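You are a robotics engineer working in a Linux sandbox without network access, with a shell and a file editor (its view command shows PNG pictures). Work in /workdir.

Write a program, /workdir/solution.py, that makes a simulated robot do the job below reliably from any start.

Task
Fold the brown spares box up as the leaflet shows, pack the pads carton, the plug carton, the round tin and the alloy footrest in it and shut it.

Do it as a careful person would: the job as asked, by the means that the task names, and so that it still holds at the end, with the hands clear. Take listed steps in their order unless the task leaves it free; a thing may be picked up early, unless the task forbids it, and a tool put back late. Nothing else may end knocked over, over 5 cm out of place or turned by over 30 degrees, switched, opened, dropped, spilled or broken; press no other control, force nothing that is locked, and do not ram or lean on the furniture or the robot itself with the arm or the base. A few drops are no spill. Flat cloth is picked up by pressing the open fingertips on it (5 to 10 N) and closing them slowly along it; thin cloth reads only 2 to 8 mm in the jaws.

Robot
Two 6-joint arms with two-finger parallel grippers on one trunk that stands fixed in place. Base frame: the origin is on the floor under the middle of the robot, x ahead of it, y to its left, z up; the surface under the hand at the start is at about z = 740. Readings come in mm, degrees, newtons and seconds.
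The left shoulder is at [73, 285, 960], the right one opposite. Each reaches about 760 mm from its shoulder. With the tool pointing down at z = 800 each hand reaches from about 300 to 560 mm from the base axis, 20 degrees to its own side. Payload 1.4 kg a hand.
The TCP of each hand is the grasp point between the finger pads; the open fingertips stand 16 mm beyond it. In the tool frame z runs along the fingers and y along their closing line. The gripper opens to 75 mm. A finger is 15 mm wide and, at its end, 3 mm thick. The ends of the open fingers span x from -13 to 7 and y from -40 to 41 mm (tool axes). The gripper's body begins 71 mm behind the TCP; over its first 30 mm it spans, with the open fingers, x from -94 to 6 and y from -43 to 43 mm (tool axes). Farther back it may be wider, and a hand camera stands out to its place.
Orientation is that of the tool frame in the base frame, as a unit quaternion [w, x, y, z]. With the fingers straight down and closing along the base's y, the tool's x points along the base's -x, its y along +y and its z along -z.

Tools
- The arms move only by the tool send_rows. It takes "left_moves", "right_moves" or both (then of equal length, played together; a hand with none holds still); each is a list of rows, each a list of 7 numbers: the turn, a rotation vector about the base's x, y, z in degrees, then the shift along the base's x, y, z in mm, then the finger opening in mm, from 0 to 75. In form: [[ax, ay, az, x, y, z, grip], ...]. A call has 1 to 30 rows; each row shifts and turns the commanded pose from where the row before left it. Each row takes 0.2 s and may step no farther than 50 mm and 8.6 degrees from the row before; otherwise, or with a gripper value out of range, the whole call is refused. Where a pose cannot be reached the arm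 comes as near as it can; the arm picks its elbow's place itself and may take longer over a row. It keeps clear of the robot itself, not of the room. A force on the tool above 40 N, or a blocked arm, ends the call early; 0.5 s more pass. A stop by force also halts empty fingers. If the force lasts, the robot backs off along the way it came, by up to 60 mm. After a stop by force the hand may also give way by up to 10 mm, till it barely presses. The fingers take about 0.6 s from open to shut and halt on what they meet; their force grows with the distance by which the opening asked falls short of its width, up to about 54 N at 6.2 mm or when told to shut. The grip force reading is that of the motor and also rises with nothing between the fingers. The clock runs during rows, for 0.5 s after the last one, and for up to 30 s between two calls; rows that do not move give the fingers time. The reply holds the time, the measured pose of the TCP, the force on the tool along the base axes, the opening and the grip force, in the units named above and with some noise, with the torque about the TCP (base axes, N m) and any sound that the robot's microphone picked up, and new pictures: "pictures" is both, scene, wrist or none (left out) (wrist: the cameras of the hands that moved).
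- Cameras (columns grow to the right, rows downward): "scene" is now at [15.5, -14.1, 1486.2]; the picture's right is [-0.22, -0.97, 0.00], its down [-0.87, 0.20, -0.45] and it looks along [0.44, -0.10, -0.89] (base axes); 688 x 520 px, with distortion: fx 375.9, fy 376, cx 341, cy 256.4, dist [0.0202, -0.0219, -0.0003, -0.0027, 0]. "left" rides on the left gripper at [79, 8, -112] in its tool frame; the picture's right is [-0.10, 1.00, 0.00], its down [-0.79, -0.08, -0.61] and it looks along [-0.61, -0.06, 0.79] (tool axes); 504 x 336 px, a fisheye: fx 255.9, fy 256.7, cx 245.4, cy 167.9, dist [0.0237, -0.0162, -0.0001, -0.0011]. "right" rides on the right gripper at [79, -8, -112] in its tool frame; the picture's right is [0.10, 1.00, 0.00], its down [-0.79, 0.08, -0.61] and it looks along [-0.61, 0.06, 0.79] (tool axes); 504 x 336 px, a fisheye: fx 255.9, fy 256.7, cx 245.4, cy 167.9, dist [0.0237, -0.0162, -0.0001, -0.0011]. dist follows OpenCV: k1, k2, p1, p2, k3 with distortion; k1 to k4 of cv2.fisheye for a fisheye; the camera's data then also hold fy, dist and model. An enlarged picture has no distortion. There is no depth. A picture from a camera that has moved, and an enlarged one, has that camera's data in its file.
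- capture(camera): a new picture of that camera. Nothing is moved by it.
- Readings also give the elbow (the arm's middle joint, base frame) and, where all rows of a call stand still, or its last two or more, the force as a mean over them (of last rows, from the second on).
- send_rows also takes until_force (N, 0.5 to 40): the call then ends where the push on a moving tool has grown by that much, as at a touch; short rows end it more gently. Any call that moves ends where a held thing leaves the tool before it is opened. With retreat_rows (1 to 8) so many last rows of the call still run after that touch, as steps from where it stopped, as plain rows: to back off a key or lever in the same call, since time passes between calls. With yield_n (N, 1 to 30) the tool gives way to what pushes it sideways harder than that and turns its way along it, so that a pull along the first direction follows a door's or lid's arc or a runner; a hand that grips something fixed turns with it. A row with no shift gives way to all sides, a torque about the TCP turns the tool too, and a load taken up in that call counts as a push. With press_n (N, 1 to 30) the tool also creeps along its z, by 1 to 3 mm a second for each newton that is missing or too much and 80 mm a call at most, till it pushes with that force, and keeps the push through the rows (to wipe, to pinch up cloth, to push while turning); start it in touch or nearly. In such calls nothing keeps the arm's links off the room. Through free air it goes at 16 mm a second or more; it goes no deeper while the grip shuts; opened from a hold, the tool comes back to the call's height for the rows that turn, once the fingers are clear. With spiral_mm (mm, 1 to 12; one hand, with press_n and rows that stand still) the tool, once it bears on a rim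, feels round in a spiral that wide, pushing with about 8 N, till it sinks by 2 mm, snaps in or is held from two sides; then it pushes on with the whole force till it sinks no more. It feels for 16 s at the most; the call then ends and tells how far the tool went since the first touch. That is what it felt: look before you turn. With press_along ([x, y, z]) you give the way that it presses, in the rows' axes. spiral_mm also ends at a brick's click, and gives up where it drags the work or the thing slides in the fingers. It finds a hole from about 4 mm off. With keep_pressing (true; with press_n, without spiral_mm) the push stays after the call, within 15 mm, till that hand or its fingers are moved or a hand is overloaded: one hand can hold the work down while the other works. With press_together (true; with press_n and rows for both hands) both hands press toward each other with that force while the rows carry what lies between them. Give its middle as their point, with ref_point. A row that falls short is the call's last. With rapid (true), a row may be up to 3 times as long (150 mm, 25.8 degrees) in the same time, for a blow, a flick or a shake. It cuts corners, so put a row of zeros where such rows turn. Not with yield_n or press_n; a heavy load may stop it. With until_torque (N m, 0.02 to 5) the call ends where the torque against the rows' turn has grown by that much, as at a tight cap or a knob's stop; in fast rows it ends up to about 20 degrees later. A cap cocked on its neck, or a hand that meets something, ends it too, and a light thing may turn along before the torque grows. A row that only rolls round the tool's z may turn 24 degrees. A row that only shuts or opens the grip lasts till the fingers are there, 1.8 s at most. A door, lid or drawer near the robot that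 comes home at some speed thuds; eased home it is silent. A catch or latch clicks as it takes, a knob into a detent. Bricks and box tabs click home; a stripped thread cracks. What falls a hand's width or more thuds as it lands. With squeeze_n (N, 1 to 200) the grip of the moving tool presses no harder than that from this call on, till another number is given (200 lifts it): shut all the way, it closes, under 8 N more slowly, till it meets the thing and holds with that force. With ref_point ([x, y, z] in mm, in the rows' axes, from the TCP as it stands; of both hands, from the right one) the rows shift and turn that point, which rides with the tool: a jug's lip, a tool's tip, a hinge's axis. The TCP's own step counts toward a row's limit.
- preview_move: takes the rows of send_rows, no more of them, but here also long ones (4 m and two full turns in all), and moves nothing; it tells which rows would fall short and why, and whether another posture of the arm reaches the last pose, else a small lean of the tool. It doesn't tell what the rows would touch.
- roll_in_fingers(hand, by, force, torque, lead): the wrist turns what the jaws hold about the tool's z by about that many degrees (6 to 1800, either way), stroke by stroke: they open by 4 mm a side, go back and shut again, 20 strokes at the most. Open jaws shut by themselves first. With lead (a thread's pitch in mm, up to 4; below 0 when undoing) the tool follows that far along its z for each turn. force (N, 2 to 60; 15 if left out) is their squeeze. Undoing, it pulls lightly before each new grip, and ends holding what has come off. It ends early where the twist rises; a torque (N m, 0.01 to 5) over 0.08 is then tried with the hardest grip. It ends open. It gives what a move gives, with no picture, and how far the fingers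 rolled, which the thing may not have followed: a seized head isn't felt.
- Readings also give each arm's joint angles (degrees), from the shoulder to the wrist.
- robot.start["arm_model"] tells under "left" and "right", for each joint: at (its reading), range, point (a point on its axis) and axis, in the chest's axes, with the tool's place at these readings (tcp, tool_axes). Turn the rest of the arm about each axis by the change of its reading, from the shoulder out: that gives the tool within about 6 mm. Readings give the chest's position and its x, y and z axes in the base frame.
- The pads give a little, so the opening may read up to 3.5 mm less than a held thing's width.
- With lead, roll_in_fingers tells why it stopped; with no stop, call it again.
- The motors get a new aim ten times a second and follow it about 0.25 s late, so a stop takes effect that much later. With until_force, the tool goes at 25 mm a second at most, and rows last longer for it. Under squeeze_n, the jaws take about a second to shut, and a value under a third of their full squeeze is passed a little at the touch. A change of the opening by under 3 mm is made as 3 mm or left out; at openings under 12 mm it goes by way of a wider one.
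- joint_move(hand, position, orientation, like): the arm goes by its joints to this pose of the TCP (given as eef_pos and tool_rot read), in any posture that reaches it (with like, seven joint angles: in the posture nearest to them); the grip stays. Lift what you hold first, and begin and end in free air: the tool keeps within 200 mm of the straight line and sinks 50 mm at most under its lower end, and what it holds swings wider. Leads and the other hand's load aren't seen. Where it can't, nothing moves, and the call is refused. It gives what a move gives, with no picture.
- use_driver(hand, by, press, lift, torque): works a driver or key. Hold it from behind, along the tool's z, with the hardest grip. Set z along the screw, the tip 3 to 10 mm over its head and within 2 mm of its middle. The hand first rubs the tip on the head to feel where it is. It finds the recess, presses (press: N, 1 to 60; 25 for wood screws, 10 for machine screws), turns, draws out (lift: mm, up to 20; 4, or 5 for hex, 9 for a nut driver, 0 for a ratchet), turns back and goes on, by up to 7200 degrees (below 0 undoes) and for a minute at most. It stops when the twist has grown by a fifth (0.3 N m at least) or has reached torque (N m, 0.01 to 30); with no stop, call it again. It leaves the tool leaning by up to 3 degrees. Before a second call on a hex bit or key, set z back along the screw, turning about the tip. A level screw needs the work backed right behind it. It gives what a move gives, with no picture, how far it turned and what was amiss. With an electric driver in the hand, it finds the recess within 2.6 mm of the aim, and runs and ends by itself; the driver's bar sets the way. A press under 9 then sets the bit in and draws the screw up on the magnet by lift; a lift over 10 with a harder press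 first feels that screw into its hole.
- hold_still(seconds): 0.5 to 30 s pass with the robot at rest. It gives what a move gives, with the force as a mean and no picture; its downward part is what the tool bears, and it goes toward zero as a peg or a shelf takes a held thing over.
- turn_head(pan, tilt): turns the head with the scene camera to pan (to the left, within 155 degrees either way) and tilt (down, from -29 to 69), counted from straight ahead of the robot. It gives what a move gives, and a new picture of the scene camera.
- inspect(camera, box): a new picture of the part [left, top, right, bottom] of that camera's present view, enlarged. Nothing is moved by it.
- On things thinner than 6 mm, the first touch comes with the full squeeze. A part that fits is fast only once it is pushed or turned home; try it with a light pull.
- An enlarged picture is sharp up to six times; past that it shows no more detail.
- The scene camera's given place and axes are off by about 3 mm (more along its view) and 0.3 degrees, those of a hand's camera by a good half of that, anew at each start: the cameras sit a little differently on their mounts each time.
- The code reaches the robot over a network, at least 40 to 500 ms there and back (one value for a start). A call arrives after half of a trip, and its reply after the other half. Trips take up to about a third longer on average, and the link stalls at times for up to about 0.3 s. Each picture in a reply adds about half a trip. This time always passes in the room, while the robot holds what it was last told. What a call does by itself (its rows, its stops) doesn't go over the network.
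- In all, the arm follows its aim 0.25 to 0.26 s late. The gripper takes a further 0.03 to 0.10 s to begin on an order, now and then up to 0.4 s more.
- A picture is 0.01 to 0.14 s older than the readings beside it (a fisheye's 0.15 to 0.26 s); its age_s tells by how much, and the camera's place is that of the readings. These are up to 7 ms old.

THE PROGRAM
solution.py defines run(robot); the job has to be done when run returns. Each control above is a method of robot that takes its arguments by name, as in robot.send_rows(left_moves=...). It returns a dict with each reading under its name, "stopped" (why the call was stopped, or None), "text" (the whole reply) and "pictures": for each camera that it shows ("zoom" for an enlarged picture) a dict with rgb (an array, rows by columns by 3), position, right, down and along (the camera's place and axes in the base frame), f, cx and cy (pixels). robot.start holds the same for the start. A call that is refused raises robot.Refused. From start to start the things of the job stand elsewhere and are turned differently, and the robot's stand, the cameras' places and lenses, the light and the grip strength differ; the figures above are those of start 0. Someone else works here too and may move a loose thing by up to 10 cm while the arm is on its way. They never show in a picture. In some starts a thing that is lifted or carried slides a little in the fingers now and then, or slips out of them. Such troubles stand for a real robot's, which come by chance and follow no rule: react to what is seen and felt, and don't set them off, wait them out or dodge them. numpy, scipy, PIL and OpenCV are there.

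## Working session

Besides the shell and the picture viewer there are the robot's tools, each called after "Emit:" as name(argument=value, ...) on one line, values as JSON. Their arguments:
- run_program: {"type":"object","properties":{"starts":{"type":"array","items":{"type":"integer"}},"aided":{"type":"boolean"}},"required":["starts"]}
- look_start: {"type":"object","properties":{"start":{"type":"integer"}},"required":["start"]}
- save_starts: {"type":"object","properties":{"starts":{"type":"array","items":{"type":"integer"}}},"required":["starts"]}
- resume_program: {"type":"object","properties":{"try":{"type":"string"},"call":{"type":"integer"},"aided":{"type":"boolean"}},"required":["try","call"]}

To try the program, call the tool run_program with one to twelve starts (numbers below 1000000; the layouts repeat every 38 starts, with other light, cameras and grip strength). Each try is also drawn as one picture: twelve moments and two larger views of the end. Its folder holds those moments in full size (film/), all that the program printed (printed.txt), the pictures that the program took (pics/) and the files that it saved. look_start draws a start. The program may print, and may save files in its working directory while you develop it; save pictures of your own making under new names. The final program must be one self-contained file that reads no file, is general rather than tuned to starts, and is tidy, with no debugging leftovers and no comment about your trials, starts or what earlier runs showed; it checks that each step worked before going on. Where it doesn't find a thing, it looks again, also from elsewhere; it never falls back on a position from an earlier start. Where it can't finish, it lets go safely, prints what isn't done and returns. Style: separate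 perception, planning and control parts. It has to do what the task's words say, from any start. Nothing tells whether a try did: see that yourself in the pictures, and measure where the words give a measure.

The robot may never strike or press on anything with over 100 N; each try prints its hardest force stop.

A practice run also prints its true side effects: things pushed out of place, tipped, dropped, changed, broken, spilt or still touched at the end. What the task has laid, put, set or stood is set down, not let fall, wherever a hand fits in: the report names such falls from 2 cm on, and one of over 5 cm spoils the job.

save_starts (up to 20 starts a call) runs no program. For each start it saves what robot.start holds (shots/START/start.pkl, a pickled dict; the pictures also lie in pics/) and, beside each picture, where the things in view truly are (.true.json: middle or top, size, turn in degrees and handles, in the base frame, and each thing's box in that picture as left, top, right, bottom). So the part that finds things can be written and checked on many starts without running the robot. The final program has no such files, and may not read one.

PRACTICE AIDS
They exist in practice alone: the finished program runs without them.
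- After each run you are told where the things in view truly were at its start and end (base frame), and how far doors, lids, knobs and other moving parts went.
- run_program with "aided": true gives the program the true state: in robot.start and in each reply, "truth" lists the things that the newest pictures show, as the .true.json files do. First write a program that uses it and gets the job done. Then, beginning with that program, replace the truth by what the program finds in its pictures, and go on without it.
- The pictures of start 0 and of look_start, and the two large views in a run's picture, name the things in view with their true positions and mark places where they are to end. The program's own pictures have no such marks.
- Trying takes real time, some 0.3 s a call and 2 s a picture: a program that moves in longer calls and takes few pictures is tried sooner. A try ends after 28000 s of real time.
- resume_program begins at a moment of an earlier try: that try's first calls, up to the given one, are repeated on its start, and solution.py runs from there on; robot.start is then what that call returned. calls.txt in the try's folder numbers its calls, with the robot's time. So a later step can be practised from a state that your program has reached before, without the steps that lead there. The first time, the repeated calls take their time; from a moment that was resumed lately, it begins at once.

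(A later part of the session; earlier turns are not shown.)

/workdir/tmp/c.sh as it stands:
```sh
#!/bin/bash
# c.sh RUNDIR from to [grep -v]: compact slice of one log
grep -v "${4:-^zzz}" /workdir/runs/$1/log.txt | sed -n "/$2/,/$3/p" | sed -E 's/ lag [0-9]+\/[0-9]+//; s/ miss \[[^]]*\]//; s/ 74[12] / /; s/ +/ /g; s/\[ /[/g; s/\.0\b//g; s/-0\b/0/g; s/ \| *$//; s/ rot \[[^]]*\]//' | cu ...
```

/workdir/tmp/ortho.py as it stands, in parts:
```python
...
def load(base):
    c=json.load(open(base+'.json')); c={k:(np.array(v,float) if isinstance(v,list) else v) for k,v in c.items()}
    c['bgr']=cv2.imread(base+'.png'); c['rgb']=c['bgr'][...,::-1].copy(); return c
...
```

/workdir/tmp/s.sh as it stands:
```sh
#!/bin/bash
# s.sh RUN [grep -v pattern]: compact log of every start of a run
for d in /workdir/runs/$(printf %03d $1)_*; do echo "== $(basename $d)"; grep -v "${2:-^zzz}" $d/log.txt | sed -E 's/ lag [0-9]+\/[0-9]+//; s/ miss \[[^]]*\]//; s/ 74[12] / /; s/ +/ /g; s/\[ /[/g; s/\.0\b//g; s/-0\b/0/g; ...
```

```bash
cd /workdir && tmp/s.sh 53 | head -70; ls runs/053_start23 runs/053_start23/pics | head -60; cat runs/053_start23/stops.txt | head -60 | cut -c1-400
```

```text
== 053_start23
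restored 229 581.4 581.4
[592.2] hold l g 0 gF 43 tip [-40 41 2] off [-5 -1 -1] rot [-2 2 0] F [-1 5 22] | (380 4 1 0) near_back=79 near=82 inner=46 far_back=78 near_front=79 far=82 far_front=76 
 look r True n 117 sup 0.89 box 373 5 0.8 
[601.4] x[0 0 0] r g 0 gF 45 tip [23 -45 66] off [-1 0 0] rot [-1 0 0] F [-2 -2 -3] | inner=48 top=3 near_front=83 front=63 near=80 far_front=82 far=78 
[603] x[0 0 0] r g 35.9 gF 0 tip [7 -44 79] off [-2 1 1] rot [0 0 0] F [1 -2 5] | top=4 inner=60 front=66 
[604.7] x[0 0 0] r g 38.9 gF 0 tip [-20 -44 76] off [-5 1 1] rot [0 0 1] F [-1 -1 -2] | top=6 near_front=87 inner=70 front=80 near=79 far_front=87 
[606.5] x[1 0 1] r g 36.1 gF 2 tip [-32 -44 68] off [-3 1 3] rot [0 0 0] F [-3 -4 5] | near_front=90 inner=74 front=90 far_front=91 
[608.4] x[1 0 0] r g 35.9 gF 0 tip [-35 -44 60] off [-2 1 4] rot [0 1 0] F [-4 -7 11] | near_front=94 top=8 inner=82 front=91 far_front=93 
[610.2] x[0 0 -2] r g 35.7 gF 0 tip [-35 -44 55] off [-1 1 7] rot [0 1 0] F [-1 -7 19] | top=9 inner=89 far=79 
[611.9] x[-1 1 -6] r g 35.7 gF 0 tip [-34 -44 50] off [0 1 3] rot [0 1 0] F [1 -7 20] | near_front=92 inner=98 near=80 far_front=91 far=80 
[613.5] x[-2 1 -7] r g 33.2 gF 2 tip [-36 -45 42] off [-4 0 5] rot [0 1 0] F [-1 -6 25] | top=14 inner=103 near=82 far=82 
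[615.1] x[-1 1 -8] r g 33.2 gF 2 tip [-36 -45 38] off [-3 0 0] rot [0 1 0] F [1 -3 22] | top=18 inner=106 near=83 far=83 
[616.7] x[-1 1 -7] r g 30.9 gF 18 tip [-33 -45 32] off [-4 0 3] rot [0 1 0] F [0 -3 25] | inner=112 top=21 near=84 far=84 
[618.4] x[0 1 -8] r g 30 gF 6 tip [-31 -46 24] off [-3 -1 -5] rot [0 1 0] F [2 0 20] | inner=114 top=30 near=85 far=85 
[621.4] squeezed r g 19.9 gF 1 tip [-21 -47 9] off [0 0 0] rot [0 0 0] F [0 0 1] | near_front=90 inner=121 top=45 near=87 far_front=90 far=87 STOP row 5 (right hand): the held thing left the tool 
[623] squeezed r g 9 gF 12 tip [-9 -47 9] off [2 -2 -13] rot [-1 1 0] F [6 6 -1] | top=57 
[624.5] squeezed r g 9.7 gF 5 tip [-10 -48 9] off [2 -3 -13] rot [-1 1 0] F [6 5 0]
[626.8] palm 0 z 65 r g 9.4 gF 4 tip [-10 -48 9] off [1 -1 -1] rot [-1 0 0] F [-11 -6 1] | inner=120 top=60 
[628.4] palm 6 z 65 r g 9.4 gF 4 tip [-8 -47 15] off [3 0 4] rot [-2 0 1] F [-10 -3 11] | (382 3 2 0) 
[629.9] palm 14 z 65 r g 9.4 gF 5 tip [-8 -49 15] off [2 -2 4] rot [-2 0 1] F [-6 -2 19] | inner=112 top=67 
[631.5] palm 22 z 65 r g 9.7 gF 5 tip [-8 -50 14] off [3 -3 4] rot [-2 0 1] F [-6 -2 26] | inner=100 top=80 near=89 far=89 
[634.5] palm 28 z 59 r g 9.7 gF 5 tip [-6 -54 10] off [4 -7 -1] rot [-2 1 1] F [-5 0 31] | inner=97 top=83 
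[636] palm 33 z 61 r g 9.7 gF 6 tip [-8 -49 18] off [0 0 0] rot [0 0 0] F [-1 -1 5] | inner=92 top=88 STOP row 3 (right hand): blocked 
[638.8] palm 33 z 62 r g 8.8 gF 58 tip [-8 -49 18] off [0 0 0] rot [0 0 0] F [0 -1 5] | STOP row 10 (right hand): blocked 
[641.7] palm 33 z 61 r g 8.8 gF 58 tip [-8 -49 18] off [0 0 0] rot [0 0 0] F [-2 -1 5] | STOP row 10 (right hand): blocked (hand on something outside) 
[643.7] opened r g 29.6 gF 0 tip [-21 -47 7] off [1 0 -3] rot [0 0 0] F [7 2 1] | (382 5 1 0) front=90 top=86 
[645.7] front
sync {'top': 86, 'inner': 93, 'front': 90, 'near': 89, 'far': 89, 'near_front': 90}
CHECKPOINT front 266
runs/053_start23:
calls.txt
ck_front_266.pkl
film
film.png
joints.txt
log.txt
pics
printed.txt
solution.py
stops.txt

runs/053_start23/pics:
277_scene.json
277_scene.png
283_right.json
283_right.png
304_right.json
304_right.png
305_left.json
305_left.png
312_scene.json
312_scene.png
 squeezed
t: 621.4
left_eef_pos: [340.7, 53.7, 759.3]
left_tool_rot: [-0.049, -0.035, 0.977, -0.206]
left_ft_force: [-0.8, 3.3, 22.7]
left_still pressing with: 20
left_moment: [0.03, -0.39, 0.03]
left_opening: 0.0
left_finger_force: 43.7
left_joint angles: [27.6, 41.3, 0.0, 107.7, 23.7, 66.5, 33.2]
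left_elbow: [232.2, 210.0, 1158.1]
right_eef_pos: [332.8, -68.6, 766.1]
right_tool_rot: [0.008, -0.008, 1.0, -0.001]
right_ft_force: [0.3, -0.5, 0.9]
right_moment: [0.01, 0.01, -0.03]
right_opening: 19.9
right_finger_force: 1.1
right_joint angles: [36.5, 40.3, 0.0, 101.2, 37.8, 90.6, 35.6]
right_elbow: [212.9, -187.0, 1161.0]
right joints allow a turn about the tool's z of: [80.0, -160.0]
chest position: [-0.2, 0.1, 960.1]
chest axes: [[1.0, 0.0, 0.0003], [0.0, 1.0, -0.0001], [-0.0003, 0.0001, 1.0]]
head pan, tilt: [12.0, 61.9]
stops so far: 1
stopped in row 5 (right hand): the held thing left the tool; the commanded pose is now the measured one
 palm 33 z 61
t: 636.0
left_eef_pos: [342.1, 50.5, 762.1]
left_tool_rot: [-0.048, -0.038, 0.975, -0.215]
left_ft_force: [0.6, -0.2, 2.3]
left_moment: [0.09, -0.12, 0.02]
left_opening: 0.0
left_finger_force: 43.4
left_joint angles: [27.6, 41.1, 0.0, 107.7, 23.3, 65.8, 33.8]
left_elbow: [230.9, 210.2, 1158.9]
right_eef_pos: [334.7, -77.4, 774.0]
right_tool_rot: [-0.196, -0.026, 0.98, -0.021]
right_ft_force: [-1.2, -1.4, 4.8]
right_moment: [0.24, -1.4, -0.03]
right_opening: 9.7
right_finger_force: 5.5
right_joint angles: [31.6, 59.3, 0.0, 71.7, 70.0, 80.9, 26.9]
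right_elbow: [270.0, -170.9, 1094.9]
right joints allow a turn about the tool's z of: [90.0, -150.0]
chest position: [-0.1, 0.2, 960.1]
chest axes: [[1.0, 0.0, 0.0002], [0.0, 1.0, 0.0], [-0.0002, 0.0, 1.0]]
head pan, tilt: [12.0, 61.9]
stops so far: 2
stopped in row 3 (right hand): the arm was blocked; the commanded pose is now the measured one
 palm 33 z 62
t: 638.8
left_eef_pos: [342.2, 50.2, 762.6]
left_tool_rot: [-0.049, -0.038, 0.974, -0.216]
left_ft_force: [-0.4, 0.4, 1.2]
left_moment: [0.14, -0.07, -0.03]
left_opening: 0.0
left_finger_force: 43.9
left_joint angles: [27.5, 41.1, 0.0, 107.6, 23.3, 65.6, 33.8]
left_elbow: [231.0, 211.2, 1159.1]
right_eef_pos: [334.9, -77.4, 774.2]
```

```bash
cd /workdir && tmp/c.sh 049_start23 'CHECKPOINT sides' 'CHECKPOINT ears' | head -70; cat runs/053_start23/printed.txt | tail -20; ls start0/pics; python3 - <<'E'
import json
d=json.load(open('/workdir/shots/23/pics/000_scene.true.json'))
for t in d['things']: print({k:v for k,v in t.items() if k!='box'})
E
```

```text
CHECKPOINT sides 143
[361.3] drag [[-11, 15, 0]] | (379 147 -1 0) near_back=-6 
[363.5] drag [[-1, -1, 0]] | (371 163 -1 0) 
[366.3] dragged
 look l True n 98 sup 0.84 box 363 163 -1.6 
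 look l True n 122 sup 0.95 box 363 159 -1.5 
[380] shut l g 56.7 gF 15 tip [-10 2 2] off [1 2 -1] F [1 -3 22] | (370 159 -1 0) 
[383.6] lever 42 50 l g 46.8 gF 16 tip [-3 2 0] off [-1 2 -4] F [-2 2 20] | inner=43 top=5 
[390.1] inner | (370 164 -2 0) inner=19 far=80 top=0 
 look l True n 133 sup 0.99 box 365 162 -1.4 inner 12(19)
[399.5] shut l g 54.6 gF 16 tip [-9 5 2] off [2 5 -1] F [0 -2 21] | (370 160 -2 0) 
[403.7] lever 48 48 l g 39.5 gF 14 tip [0 3 2] off [0 3 -4] F [0 6 21] | inner=78 far=71 
[410.5] inner | (370 165 -2 0) inner=40 far=69 
 look l True n 102 sup 0.84 box 368 163 -1.9 inner 37(40)
[420.2] shut l g 39.7 gF 1 tip [-8 5 3] off [-1 5 0] F [-3 1 12] | (370 162 -2 0) inner=45 top=3 
[423] pinch l g 2.3 gF 58 tip [-3 5 3] off [1 5 0] F [5 -4 14] | inner=84 top=7 
[426.2] bent 0 l g 2.3 gF 58 tip [-3 5 3] off [2 5 0] F [2 -1 17]
[431.6] inner | (369 167 -2 0) inner=47 top=0 
 look l True n 128 sup 1.00 box 365 162 -2.3 inner 47(47)
sync {'top': 1, 'inner': 47}
CHECKPOINT inner 179
[445.5] drag [[9, -6, 0]] | (373 45 -5 0) inner=46 
[447.7] drag [[-1, 1, 0]] | (380 40 -5 0) 
[450.5] dragged
 look l True n 117 sup 0.78 box 374 37 -4.6 
[464.2] drag [[-2, 4, 0], [-3, 1, 0]] | (381 5 1 0) far=0 
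[467.1] dragged
 look l True n 177 sup 0.89 box 375 2 0.6 
[478.9] hold r g 0 gF 45 tip [-13 -106 -1] off [-3 -1 -3] F [1 -4 23] | near_back=0 
 stance (-1, 0) 18
 look l True n 80 sup 0.99 box 375 1 0.8 
[488.2] got near_back l g 2.1 gF 58 tip [-90 121 32] off [0 2 -2] F [-1 3 3] | near_back=12 near=84 far_back=0 
[495.3] turned near_back l g 2.1 gF 58 tip [-75 50 34] off [3 -1 -1] F [3 -3 -2] | near_back=150 near=83 far=69 
[500.7] left near_back | near_back=79 
 stance (1, 14) 29
 look l True n 153 sup 0.77 box 375 6 1 
[510.1] got far_back l g 2.1 gF 58 tip [92 118 32] off [-2 -2 -2] F [-3 0 1] | far_back=12 far=83 near=0 near_back=0 
[517] turned far_back l g 2.1 gF 58 tip [76 51 34] off [-2 -1 -1] F [-8 4 0] | (381 7 1 0) far_back=150 near=82 near_back=79 
[522.6] left far_back | far_back=79 far=82 
[535.1] hold l g 0 gF 44 tip [-11 110 2] off [-1 -2 -1] F [-1 6 24] | far_front=0 near_front=0 
 stance (1, 14) 32
 look r True n 154 sup 0.72 box 372 5 1.3 
[544.5] got far_front r g 2.1 gF 58 tip [88 -119 29] off [-3 1 -5] F [2 0 3] | far_front=11 far=83 
[551.4] turned far_front r g 2.1 gF 59 tip [76 -52 33] off [-2 0 -2] F [-10 -6 -1] | (379 6 743 0 1) far_front=149 
[556.9] left far_front | (379 6 0 0) far_front=76 
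 stance (-1, -14) 22
 look r True n 124 sup 0.91 box 372 5 0.8 
[566] got near_front r g 2.1 gF 58 tip [-88 -121 30] off [1 -2 -4] F [-1 -2 3] | near_front=12 near=84 far=0 far_front=0 
[573.1] turned near_front r g 2.1 gF 58 tip [-75 -47 30] off [3 4 -5] F [5 7 -1] | (380 4 1 0) near_front=150 
[578.4] left near_front | near_front=79 near=82 far_front=76 
CHECKPOINT ears 229
000_left.json
000_left.png
000_right.json
000_right.png
000_scene.json
000_scene.png
{'name': 'brown spares box', 'centre': [452.0, 61.0, 741.0], 'size': [183.0, 173.0, 3.0], 'yaw': -5.0, 'tilt': 0, 'foot_top_z': [740.0, 743.0]}
{'name': 'pads carton', 'centre': [259.0, -254.0, 750.0], 'size': [82.0, 48.0, 21.0], 'yaw': 86.0, 'tilt': 0, 'foot_top_z': [740.0, 761.0]}
{'name': 'brown spares box inside', 'top': [452.0, 62.0, 743.0], 'size': [156.0, 136.0], 'yaw': -5.0}
{'name': 'plug carton', 'centre': [587.0, -304.0, 750.0], 'size': [85.0, 26.0, 20.0], 'yaw': -89.0, 'tilt': 0, 'foot_top_z': [740.0, 760.0]}
{'name': 'round tin', 'centre': [416.0, -264.0, 750.0], 'size': [48.0, 48.0, 20.0], 'yaw': -146.0, 'tilt': 0, 'foot_top_z': [740.0, 760.0]}
{'name': 'alloy footrest', 'centre': [343.0, -297.0, 750.0], 'size': [96.0, 20.0, 20.0], 'yaw': -91.0, 'tilt': 0, 'foot_top_z': [740.0, 760.0]}
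{'name': 'brown spares box left front ear', 'centre': [325.0, -42.0, 741.0], 'handles': [[334.0, -65.0, 741.0]], 'moves': 'turns', 'axis': [-1.0, 0.08, 0.0], 'pivot': [327.0, -13.0, 741.0], 'now': -0.0, 'shut_open': [90.0, 0.0]}
{'name': 'brown spares box left side', 'centre': [334.0, 70.0, 741.0], 'moves': 'turns', 'axis': [0.08, 1.0, 0.0], 'pivot': [361.0, 68.0, 741.0], 'now': 0.0, 'shut_open': [90.0, 0.0]}
{'name': 'brown spares box front wall', 'centre': [443.0, -52.0, 741.0], 'moves': 'turns', 'axis': [-1.0, 0.08, 0.0], 'pivot': [445.0, -26.0, 741.0], 'now': -0.0, 'shut_open': [90.0, 0.0]}
{'name': 'brown spares box wall top', 'centre': [440.0, -82.0, 741.0], 'moves': 'turns', 'axis': [-1.0, 0.08, 0.0], 'pivot': [441.0, -79.0, 741.0], 'now': -0.0, 'shut_open': [90.0, 0.0]}
{'name': 'brown spares box left back ear', 'centre': [344.0, 182.0, 741.0], 'handles': [[356.0, 204.0, 741.0]], 'moves': 'turns', 'axis': [1.0, -0.08, 0.0], 'pivot': [341.0, 153.0, 741.0], 'now': 0.0, 'shut_open': [90.0, 0.0]}
{'name': 'brown spares box inner wall', 'centre': [438.0, -111.0, 741.0], 'handles': [[436.0, -129.0, 741.0]], 'moves': 'turns', 'axis': [-1.0, 0.08, 0.0], 'pivot': [440.0, -85.0, 741.0], 'now': -0.0, 'shut_open': [90.0, 0.0]}
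{'name': 'brown spares box back wall', 'centre': [461.0, 173.0, 741.0], 'moves': 'turns', 'axis': [1.0, -0.08, 0.0], 'pivot': [459.0, 147.0, 741.0], 'now': -0.0, 'shut_open': [90.0, 0.0]}
{'name': 'brown spares box right front ear', 'centre': [560.0, -61.0, 741.0], 'handles': [[554.0, -84.0, 741.0]], 'moves': 'turns', 'axis': [-1.0, 0.08, 0.0], 'pivot': [564.0, -32.0, 741.0], 'now': -0.0, 'shut_open': [90.0, 0.0]}
{'name': 'brown spares box right side', 'centre': [570.0, 51.0, 741.0], 'moves': 'turns', 'axis': [-0.08, -1.0, 0.0], 'pivot': [543.0, 53.0, 741.0], 'now': 0.0, 'shut_open': [90.0, 0.0]}
{'name': 'brown spares box left lid wing', 'centre': [363.0, 293.0, 741.0], 'handles': [[348.0, 307.0, 741.0]], 'moves': 'turns', 'axis': [0.08, 1.0, 0.0], 'pivot': [384.0, 288.0, 741.0], 'now': 0.0, 'shut_open': [90.0, 0.0]}
```

View /workdir/runs/053_start23/film.png

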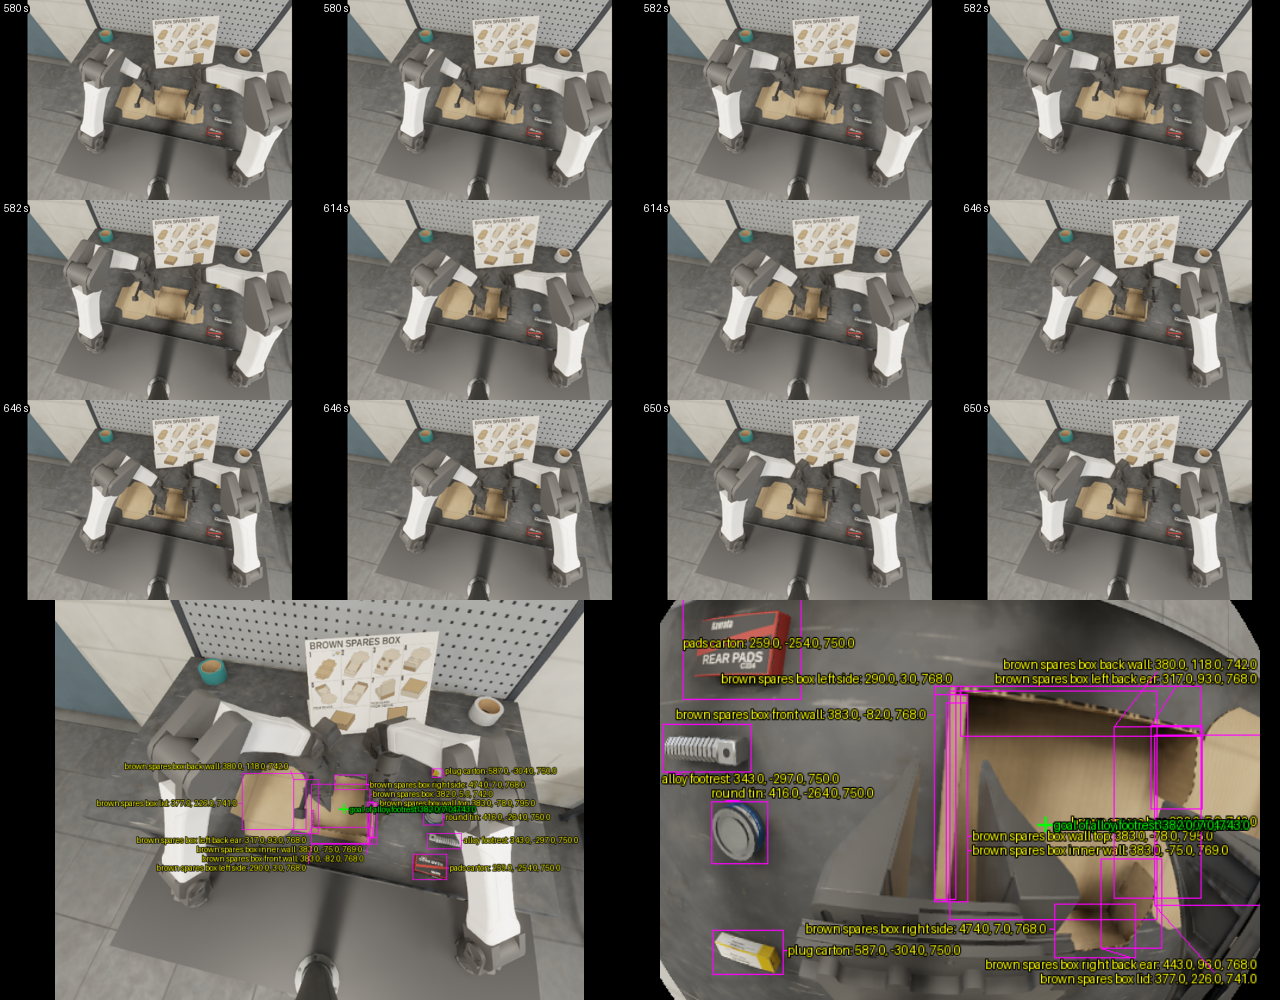

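```bash
cd /workdir && cat exp/e14.py exp/e15.py; grep -l far_wing runs/*/log.txt | tr '\n' ' '
```

```text
def run(robot):
    job = restore(robot) if CK else Folder(Counted(robot))
    L, R = job.left, job.right
    def stage(n): 
        if getattr(job, 'stage', 0) < n: job.stage = n; return True
    if stage(4):
        job.bring(372, 20, yaw=2)
        job.tuck_ears(L, ('near_back', 'far_back'), (-10, -105), 25, 14); job.lift_off(R); checkpoint('back_ears', job)
    if stage(5):
        job.bring(375, -8, yaw=4)
        job.tuck_ears(R, ('far_front', 'near_front'), (-10, 112), 25, 14); job.lift_off(L); checkpoint('front_ears', job)
    if stage(6):
        job.travel(R, front_path(job.box)[0].pose, 0); job.hold(L, job.box.pose @ hand(0, (-90, 20), (-20, 42, CARD)), 26); job.roll_front(R); checkpoint('front', job)
def run(robot):
    job = restore(robot) if CK else Folder(Counted(robot))
    L, R = job.left, job.right
    def stage(n): 
        if getattr(job, 'stage', 0) < n <= LAST_STAGE: job.stage = n; return True
    if stage(1):
        job.find_box(); job.survey(L); job.bring(385, 105); job.park(L); job.survey(R); job.bring(378, 110, yaw=6); checkpoint('placed', job)
    if stage(2):
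        job.crease(L, 'far', 35, Y, (372, 110)); job.crease(L, 'near', 30, Y, (395, 110), 20); checkpoint('sides', job)
    if stage(3):
        job.crease(L, 'inner', 0, -X, (365, 165), 0, 0); checkpoint('inner', job)
    if stage(4):
        job.bring(375, 0, yaw=2)
        job.tuck_ears(L, ('near_back', 'far_back'), (-10, -105), 25, 20); job.lift_off(R)
        job.tuck_ears(R, ('far_front', 'near_front'), (-10, 112), 25, 20); job.lift_off(L); checkpoint('ears', job)
    if stage(5):
        job.travel(R, front_path(job.box)[0].pose, 0); job.hold(L, job.box.pose @ hand(0, (-90, 20), (-20, 42, CARD)), 20); job.roll_front(R); job.lift_off(L); checkpoint('front', job)
    if stage(6):
        job.crease(L, 'far_wing', 235, Y, (375, -90)); job.flatten(L, 'far_wing', 235, Y)
        job.crease(L, 'near_wing', 235, Y, (395, -90), 20); job.flatten(L, 'near_wing', 235, Y)
        job.crease(L, 'flap', 0, -X, (390, -90), 0, 0); checkpoint('wings', job)
    if stage(7):
        job.hold(R, job.box.pose @ hand(0, (90, 25), (-20, -20, CARD)), 15); job.raise_back(L); job.lift_off(R); checkpoint('back', job)
    if stage(8):
        job.shut_lid(); job.park(L); job.park(R); job.rig.take(job.rig.robot.hold_still(seconds=3)); job.rig.take(job.rig.robot.capture(camera='scene')); tell(job.rig, 'end')
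LAST_STAGE = 8
runs/011_start31/log.txt runs/018_start31/log.txt runs/019_start29/log.txt runs/019_start7/log.txt runs/022_start29/log.txt runs/022_start7/log.txt runs/047_start15/log.txt runs/047_start23/log.txt runs/047_start29/log.txt runs/049_start23/log.txt runs/049_start29/log.txt runs/049_start37/log.txt 
```

```bash
cd /workdir && for r in 047_start15 047_start29; do echo == $r; tmp/c.sh $r 'CHECKPOINT front' 'zzzz' '^ *\[[0-9.]*\]  shut' | head -60; done; cat runs/047_start29/printed.txt | tail -5
```

```text
== 047_start15
CHECKPOINT front 224
[473.9] drag [[-4, -2, 0]] | (375 -68 -2 0) 
[476.4] dragged
 look r False n 49 sup 0.30 box 379 -88 0.3 
 look l True n 119 sup 1.00 box 382 -69 -1.4 
[491.2] shut l g 48.4 gF 16 tip [-6 3 -4] off [4 3 -6] F [5 -1 21] | far_front=0 inner=0 near_front=0 
[494.5] lever 42 44 l g 41.2 gF 16 tip [1 6 -2] off [3 6 -6] F [-4 2 20] | far_wing=48 
[500] far_wing | far_wing=20 
 look l True n 120 sup 0.88 box 376 -71 -1.9 far_wing 5(20)
[508.2] shut l g 49.1 gF 14 tip [-7 1 -3] off [4 1 -6] F [3 -1 21]
[512] lever 42 43 l g 37 gF 15 tip [4 3 0] off [4 3 -5] F [-7 1 23] | (377 -67 -2 0) far_wing=69 
[517.3] far_wing | far_wing=34 
 look l True n 135 sup 0.99 box 378 -70 -1.5 far_wing 30(34)
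[525.3] shut l g 38.9 gF 9 tip [-2 0 -3] off [6 0 -5] F [5 -2 16] | far_wing=37 
[529.8] lever 58 35 l g 23.1 gF 17 tip [1 2 -1] off [1 2 -9] F [0 -2 21] | far_wing=117 
[535.8] far_wing | (367 -64 -2 0) far_wing=60 
 look l True n 120 sup 0.91 box 369 -68 -2.3 far_wing 58(60)
[544.2] shut l g 29.6 gF 1 tip [-7 0 -3] off [4 0 -5] F [6 -2 13] | (370 -64 -2 0) 
[546.6] pinch l g 2 gF 57 tip [1 1 -2] off [6 1 -5] F [-1 0 14] | far_wing=91 
[550.9] bent 58 l g 3.4 gF 57 tip [-5 -3 -2] off [0 -3 -5] F [5 -4 17] | (355 -65 -5 0) far_wing=143 
[557.7] far_wing | (356 -62 -4 0) far_wing=67 
 look l True n 117 sup 0.91 box 361 -65 -4.2 far_wing 64(67)
[563.3] stand l g 74.6 gF 0 tip [-54 0 -3] off [3 0 -6] F [0 -1 18]
[569] flat l g 26.5 gF 6 tip [-30 -1 -3] off [27 -1 -6] F [-5 1 16] | (358 -63 -4 0) far_wing=101 
[571.9] far_wing | (350 -62 -1 0) far_wing=78 
[584.4] drag [[-5, 5, 0]] | (381 -84 -3 0) far_front=78 near_front=77 near=68 inner=67 far_wing=0 
[586.9] dragged
 look r False n 28 sup 0.55 box 400 -95 -4.2 
 look l True n 110 sup 0.93 box 385 -84 -3.2 
[601.7] shut l g 51 gF 15 tip [-8 -1 -2] off [3 -1 -5] F [-7 -1 19] | (379 -83 -3 0) far_wing=78 far_front=0 inner=0 
[604.6] lever 38 44 l g 29.5 gF 0 tip [-1 1 -4] off [-4 1 -12] F [-2 0 16] | near_wing=8 
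[609.8] near_wing
 look l False n 92 sup 0.66 box 385 -84 -3.2 near_wing 0(8)
[617.6] shut l g 54.3 gF 14 tip [-8 -2 -2] off [5 -2 -5] F [-8 -2 22]
[620.5] lever 38 44 l g 41.2 gF 16 tip [0 -1 -4] off [2 -1 -8] F [-2 -1 15] | near_wing=46 
[625.6] near_wing | near_wing=19 
 look l False n 91 sup 0.64 box 385 -84 -3.2 near_wing 0(19)
[632.1] shut l g 66 gF 2 tip [-9 -2 -1] off [0 0 0] F [1 0 2] | STOP row 1 (left hand): F 40 N 
[635.7] lever 38 44 l g 30.6 gF 0 tip [4 0 -2] off [1 0 -9] F [-7 2 9] | near_wing=15 
[640.9] near_wing
 look l False n 92 sup 0.64 box 385 -84 -3.2 near_wing 0(14)
[648.7] shut l g 49.8 gF 16 tip [-6 -2 -2] off [4 -2 -5] F [-5 -2 20] | (376 -83 -3 0) 
[651.5] lever 38 44 l g 40 gF 15 tip [0 0 -4] off [2 0 -8] F [-3 1 16] | near_wing=58 
[656.7] near_wing | near_wing=26 
 look l False n 91 sup 0.64 box 385 -84 -3.2 near_wing 0(26)
[664.6] shut l g 47.9 gF 15 tip [-6 -1 -2] off [3 -1 -5] F [-3 -3 20] | (374 -83 -3 0) 
[667.6] lever 38 44 l g 33.7 gF 14 tip [1 1 -2] off [0 1 -8] F [-2 -2 17] | near_wing=73 
[672.8] near_wing | (376 -84 -4 0) near_wing=35 
 look l False n 95 sup 0.67 box 385 -84 -3.2 near_wing 0(35)
[679.1] shut l g 66.1 gF 1 tip [-9 -1 -1] off [0 0 0] F [1 -1 0] | STOP row 1 (left hand): F 40 N 
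[682.8] lever 38 44 l g 30.1 gF 9 tip [1 1 1] off [-1 1 -6] F [-4 0 14] | near_wing=76 
[687.9] near_wing | near_wing=37 
 look l False n 103 sup 0.70 box 385 -84 -3.2 near_wing 0(37)
[696.1] shut l g 35.5 gF 4 tip [-6 -2 -2] off [-3 -2 -4] F [-4 0 19] | (373 -83 -4 0) near_wing=48 far=73 
[699.5] lever 38 44 l g 27.4 gF 3 tip [-4 0 -4] off [-8 0 -12] F [-2 0 17] | near_wing=95 
[704.6] near_wing | near_wing=48 
 look l False n 95 sup 0.67 box 385 -84 -3.2 near_wing 0(48)
[710.8] shut l g 65.6 gF 0 tip [-9 -2 -1] off [0 0 0] F [0 -1 1] | STOP row 1 (left hand): F 40 N 
[714.1] lever 38 44 l g 28.1 gF 2 tip [11 -4 -1] off [0 0 0] F [3 -1 -2] | (365 -79 -4 0) near_wing=82 STOP row 14 (left hand): the held thing left the tool 
[719.1] near_wing | (367 -79 -4 0) near_wing=48 
== 047_start29
CHECKPOINT front 263
[546.2] drag [[-6, -4, 0]] | (370 -61 -1 0) far_back=67 
[548.7] dragged
 look r False n 84 sup 0.54 box 381 -86 0.4 
 look l True n 114 sup 1.00 box 376 -60 0.1 
[563.2] shut l g 47.2 gF 15 tip [-8 4 -1] off [1 4 -3] F [2 -1 21] | inner=0 near_front=0 
[566.5] lever 42 44 l g 27.8 gF 0 tip [-3 6 -2] off [-6 6 -10] F [-6 0 22] | (372 -61 -1 0) far_wing=4 
[571.8] far_wing
 look l True n 137 sup 1.00 box 375 -62 0.4 far_wing 1(4)
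[584.6] drag [[-6, 1, 0]] | (376 -83 0 0) near_front=78 inner=65 far_wing=0 
[587] dragged
 look r False n 15 sup 0.65 box 381 -91 0.4 
 look l True n 129 sup 1.00 box 384 -82 0.1 
[601.3] shut l g 45.4 gF 15 tip [-8 3 -1] off [0 3 -4] F [6 -2 22] | far_wing=6 inner=0 near_front=0 
[604.6] lever 42 44 l g 28.9 gF 0 tip [-1 5 -2] off [-4 5 -10] F [-5 2 19] | (378 -83 -1 0) far_wing=4 
[609.9] far_wing | (372 -80 -2 0) 
 look l True n 135 sup 1.00 box 375 -81 -1.6 far_wing 1(4)
[617.6] shut l g 49.9 gF 16 tip [-8 -1 -1] off [3 -1 -4] F [5 -1 22] | far_wing=7 
[621.3] lever 42 44 l g 41.1 gF 16 tip [0 2 -2] off [2 2 -6] F [-5 0 20] | far_wing=54 
[626.6] far_wing | far_wing=22 
 look l True n 109 sup 0.78 box 375 -82 -1.1 far_wing 0(22)
[634.7] shut l g 46 gF 14 tip [-8 0 -1] off [1 0 -3] F [5 -3 22] | (374 -80 -1 0) 
[638] lever 42 44 l g 37.2 gF 15 tip [-1 2 -2] off [-1 2 -7] F [-5 1 20] | far_wing=72 
[643.2] far_wing | far_wing=35 
 look l True n 135 sup 0.99 box 377 -81 0.7 far_wing 32(35)
[651] shut l g 35.2 gF 4 tip [-7 0 0] off [0 1 -2] F [2 -1 12] | far_wing=46 
[653.4] pinch l g 2.1 gF 54 tip [-2 2 0] off [3 2 -3] F [5 -2 14] | (376 -79 -1 0) far_wing=90 
[657.7] bent 58 l g 4.2 gF 54 tip [-7 -2 -3] off [-2 -2 -5] F [5 -4 16] | (365 -80 -3 1) far_wing=140 
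[664.3] far_wing | (367 -79 -2 0) far_wing=67 
 look l True n 116 sup 0.89 box 372 -79 -2.2 far_wing 64(67)
[669.5] stand l g 75 gF 0 tip [-54 0 0] off [3 0 -3] F [1 0 17]
[675.2] flat l g 28.3 gF 6 tip [-34 -1 -1] off [24 -1 -3] F [-3 0 16] | far_wing=101 
[678.1] far_wing | (360 -82 1 0) far_wing=74 
[690.1] drag [[-6, 3, 0]] | (379 -92 2 0) near=68 near_front=78 near_back=78 inner=65 far_wing=0 
[692.7] dragged
 look r True n 84 sup 0.73 box 373 -79 1.6 
 look l True n 113 sup 0.86 box 382 -90 1.7 
[706.7] shut l g 52.8 gF 16 tip [-8 -1 0] off [4 -1 -3] F [-8 -2 20] | (377 -92 2 0) far_wing=74 far_front=0 inner=0 
[709.9] lever 42 44 l g 29.2 gF 0 tip [-6 0 0] off [-8 0 -8] F [0 -1 15] | near_wing=4 
[715.2] near_wing
 look l True n 75 sup 0.71 box 379 -89 1.8 near_wing 71(4)
 look l False n 61 sup 0.59 box 379 -89 1.8 
[724.5] shut l g 46.6 gF 10 tip [-5 -3 1] off [17 -3 -2] F [-7 2 15] | near_wing=5 
[728.5] lever 50 18 l g 4 gF 0 tip [1 -2 1] off [-1 -2 -7] F [-6 1 6] | near_wing=4 
[734] near_wing
 look l False n 66 sup 0.62 box 379 -89 1.8 near_wing 71(4)
[742] shut l g 44.4 gF 11 tip [-4 -3 1] off [17 -3 -2] F [-6 1 17]
[746] lever 50 18 l g 6.5 gF 0 tip [-1 -2 1] off [-2 -2 -6] F [-6 1 9]
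[751.3] near_wing
 look l False n 62 sup 0.58 box 379 -89 1.8 near_wing 71(4)
[759.1] shut l g 43.8 gF 11 tip [-3 -3 1] off [17 -3 -2] F [-7 0 16] | near_wing=5 
[763.2] lever 50 18 l g 5.8 gF 0 tip [-1 -2 2] off [-2 -2 -6] F [-6 1 10] | near_wing=4 
[768.5] near_wing
 look l False n 67 sup 0.61 box 379 -89 1.8 near_wing 71(4)
[776.3] shut l g 43.5 gF 14 tip [-4 -3 1] off [16 -3 -2] F [-4 -1 16] | (377 -90 2 0) near_wing=5 
[780.3] lever 50 18 l g 4 gF 0 tip [0 -3 2] off [-1 -3 -7] F [-6 0 9] | near_wing=4 
[785.7] near_wing | (379 -90 1 0) 
 look l False n 63 sup 0.60 box 379 -89 1.8 near_wing 71(4)
[793.2] shut l g 43.4 gF 14 tip [-5 -4 1] off [15 -4 -2] F [-7 1 17]
[797.2] lever 50 18 l g 2.9 gF 0 tip [1 -3 2] off [-1 -3 -7] F [-7 0 8]
    job.crease(L, 'near_wing', 235, Y, (395, -90), 20); job.flatten(L, 'near_wing', 235, Y)
    ~~~~~~~~~~^^^^^^^^^^^^^^^^^^^^^^^^^^^^^^^^^^^^^^^^
  File "solution.py", line 1268, in crease
    raise Failure("the %s panel does not stay up" % name)
<run_path>.Failure: the near_wing panel does not stay up
```

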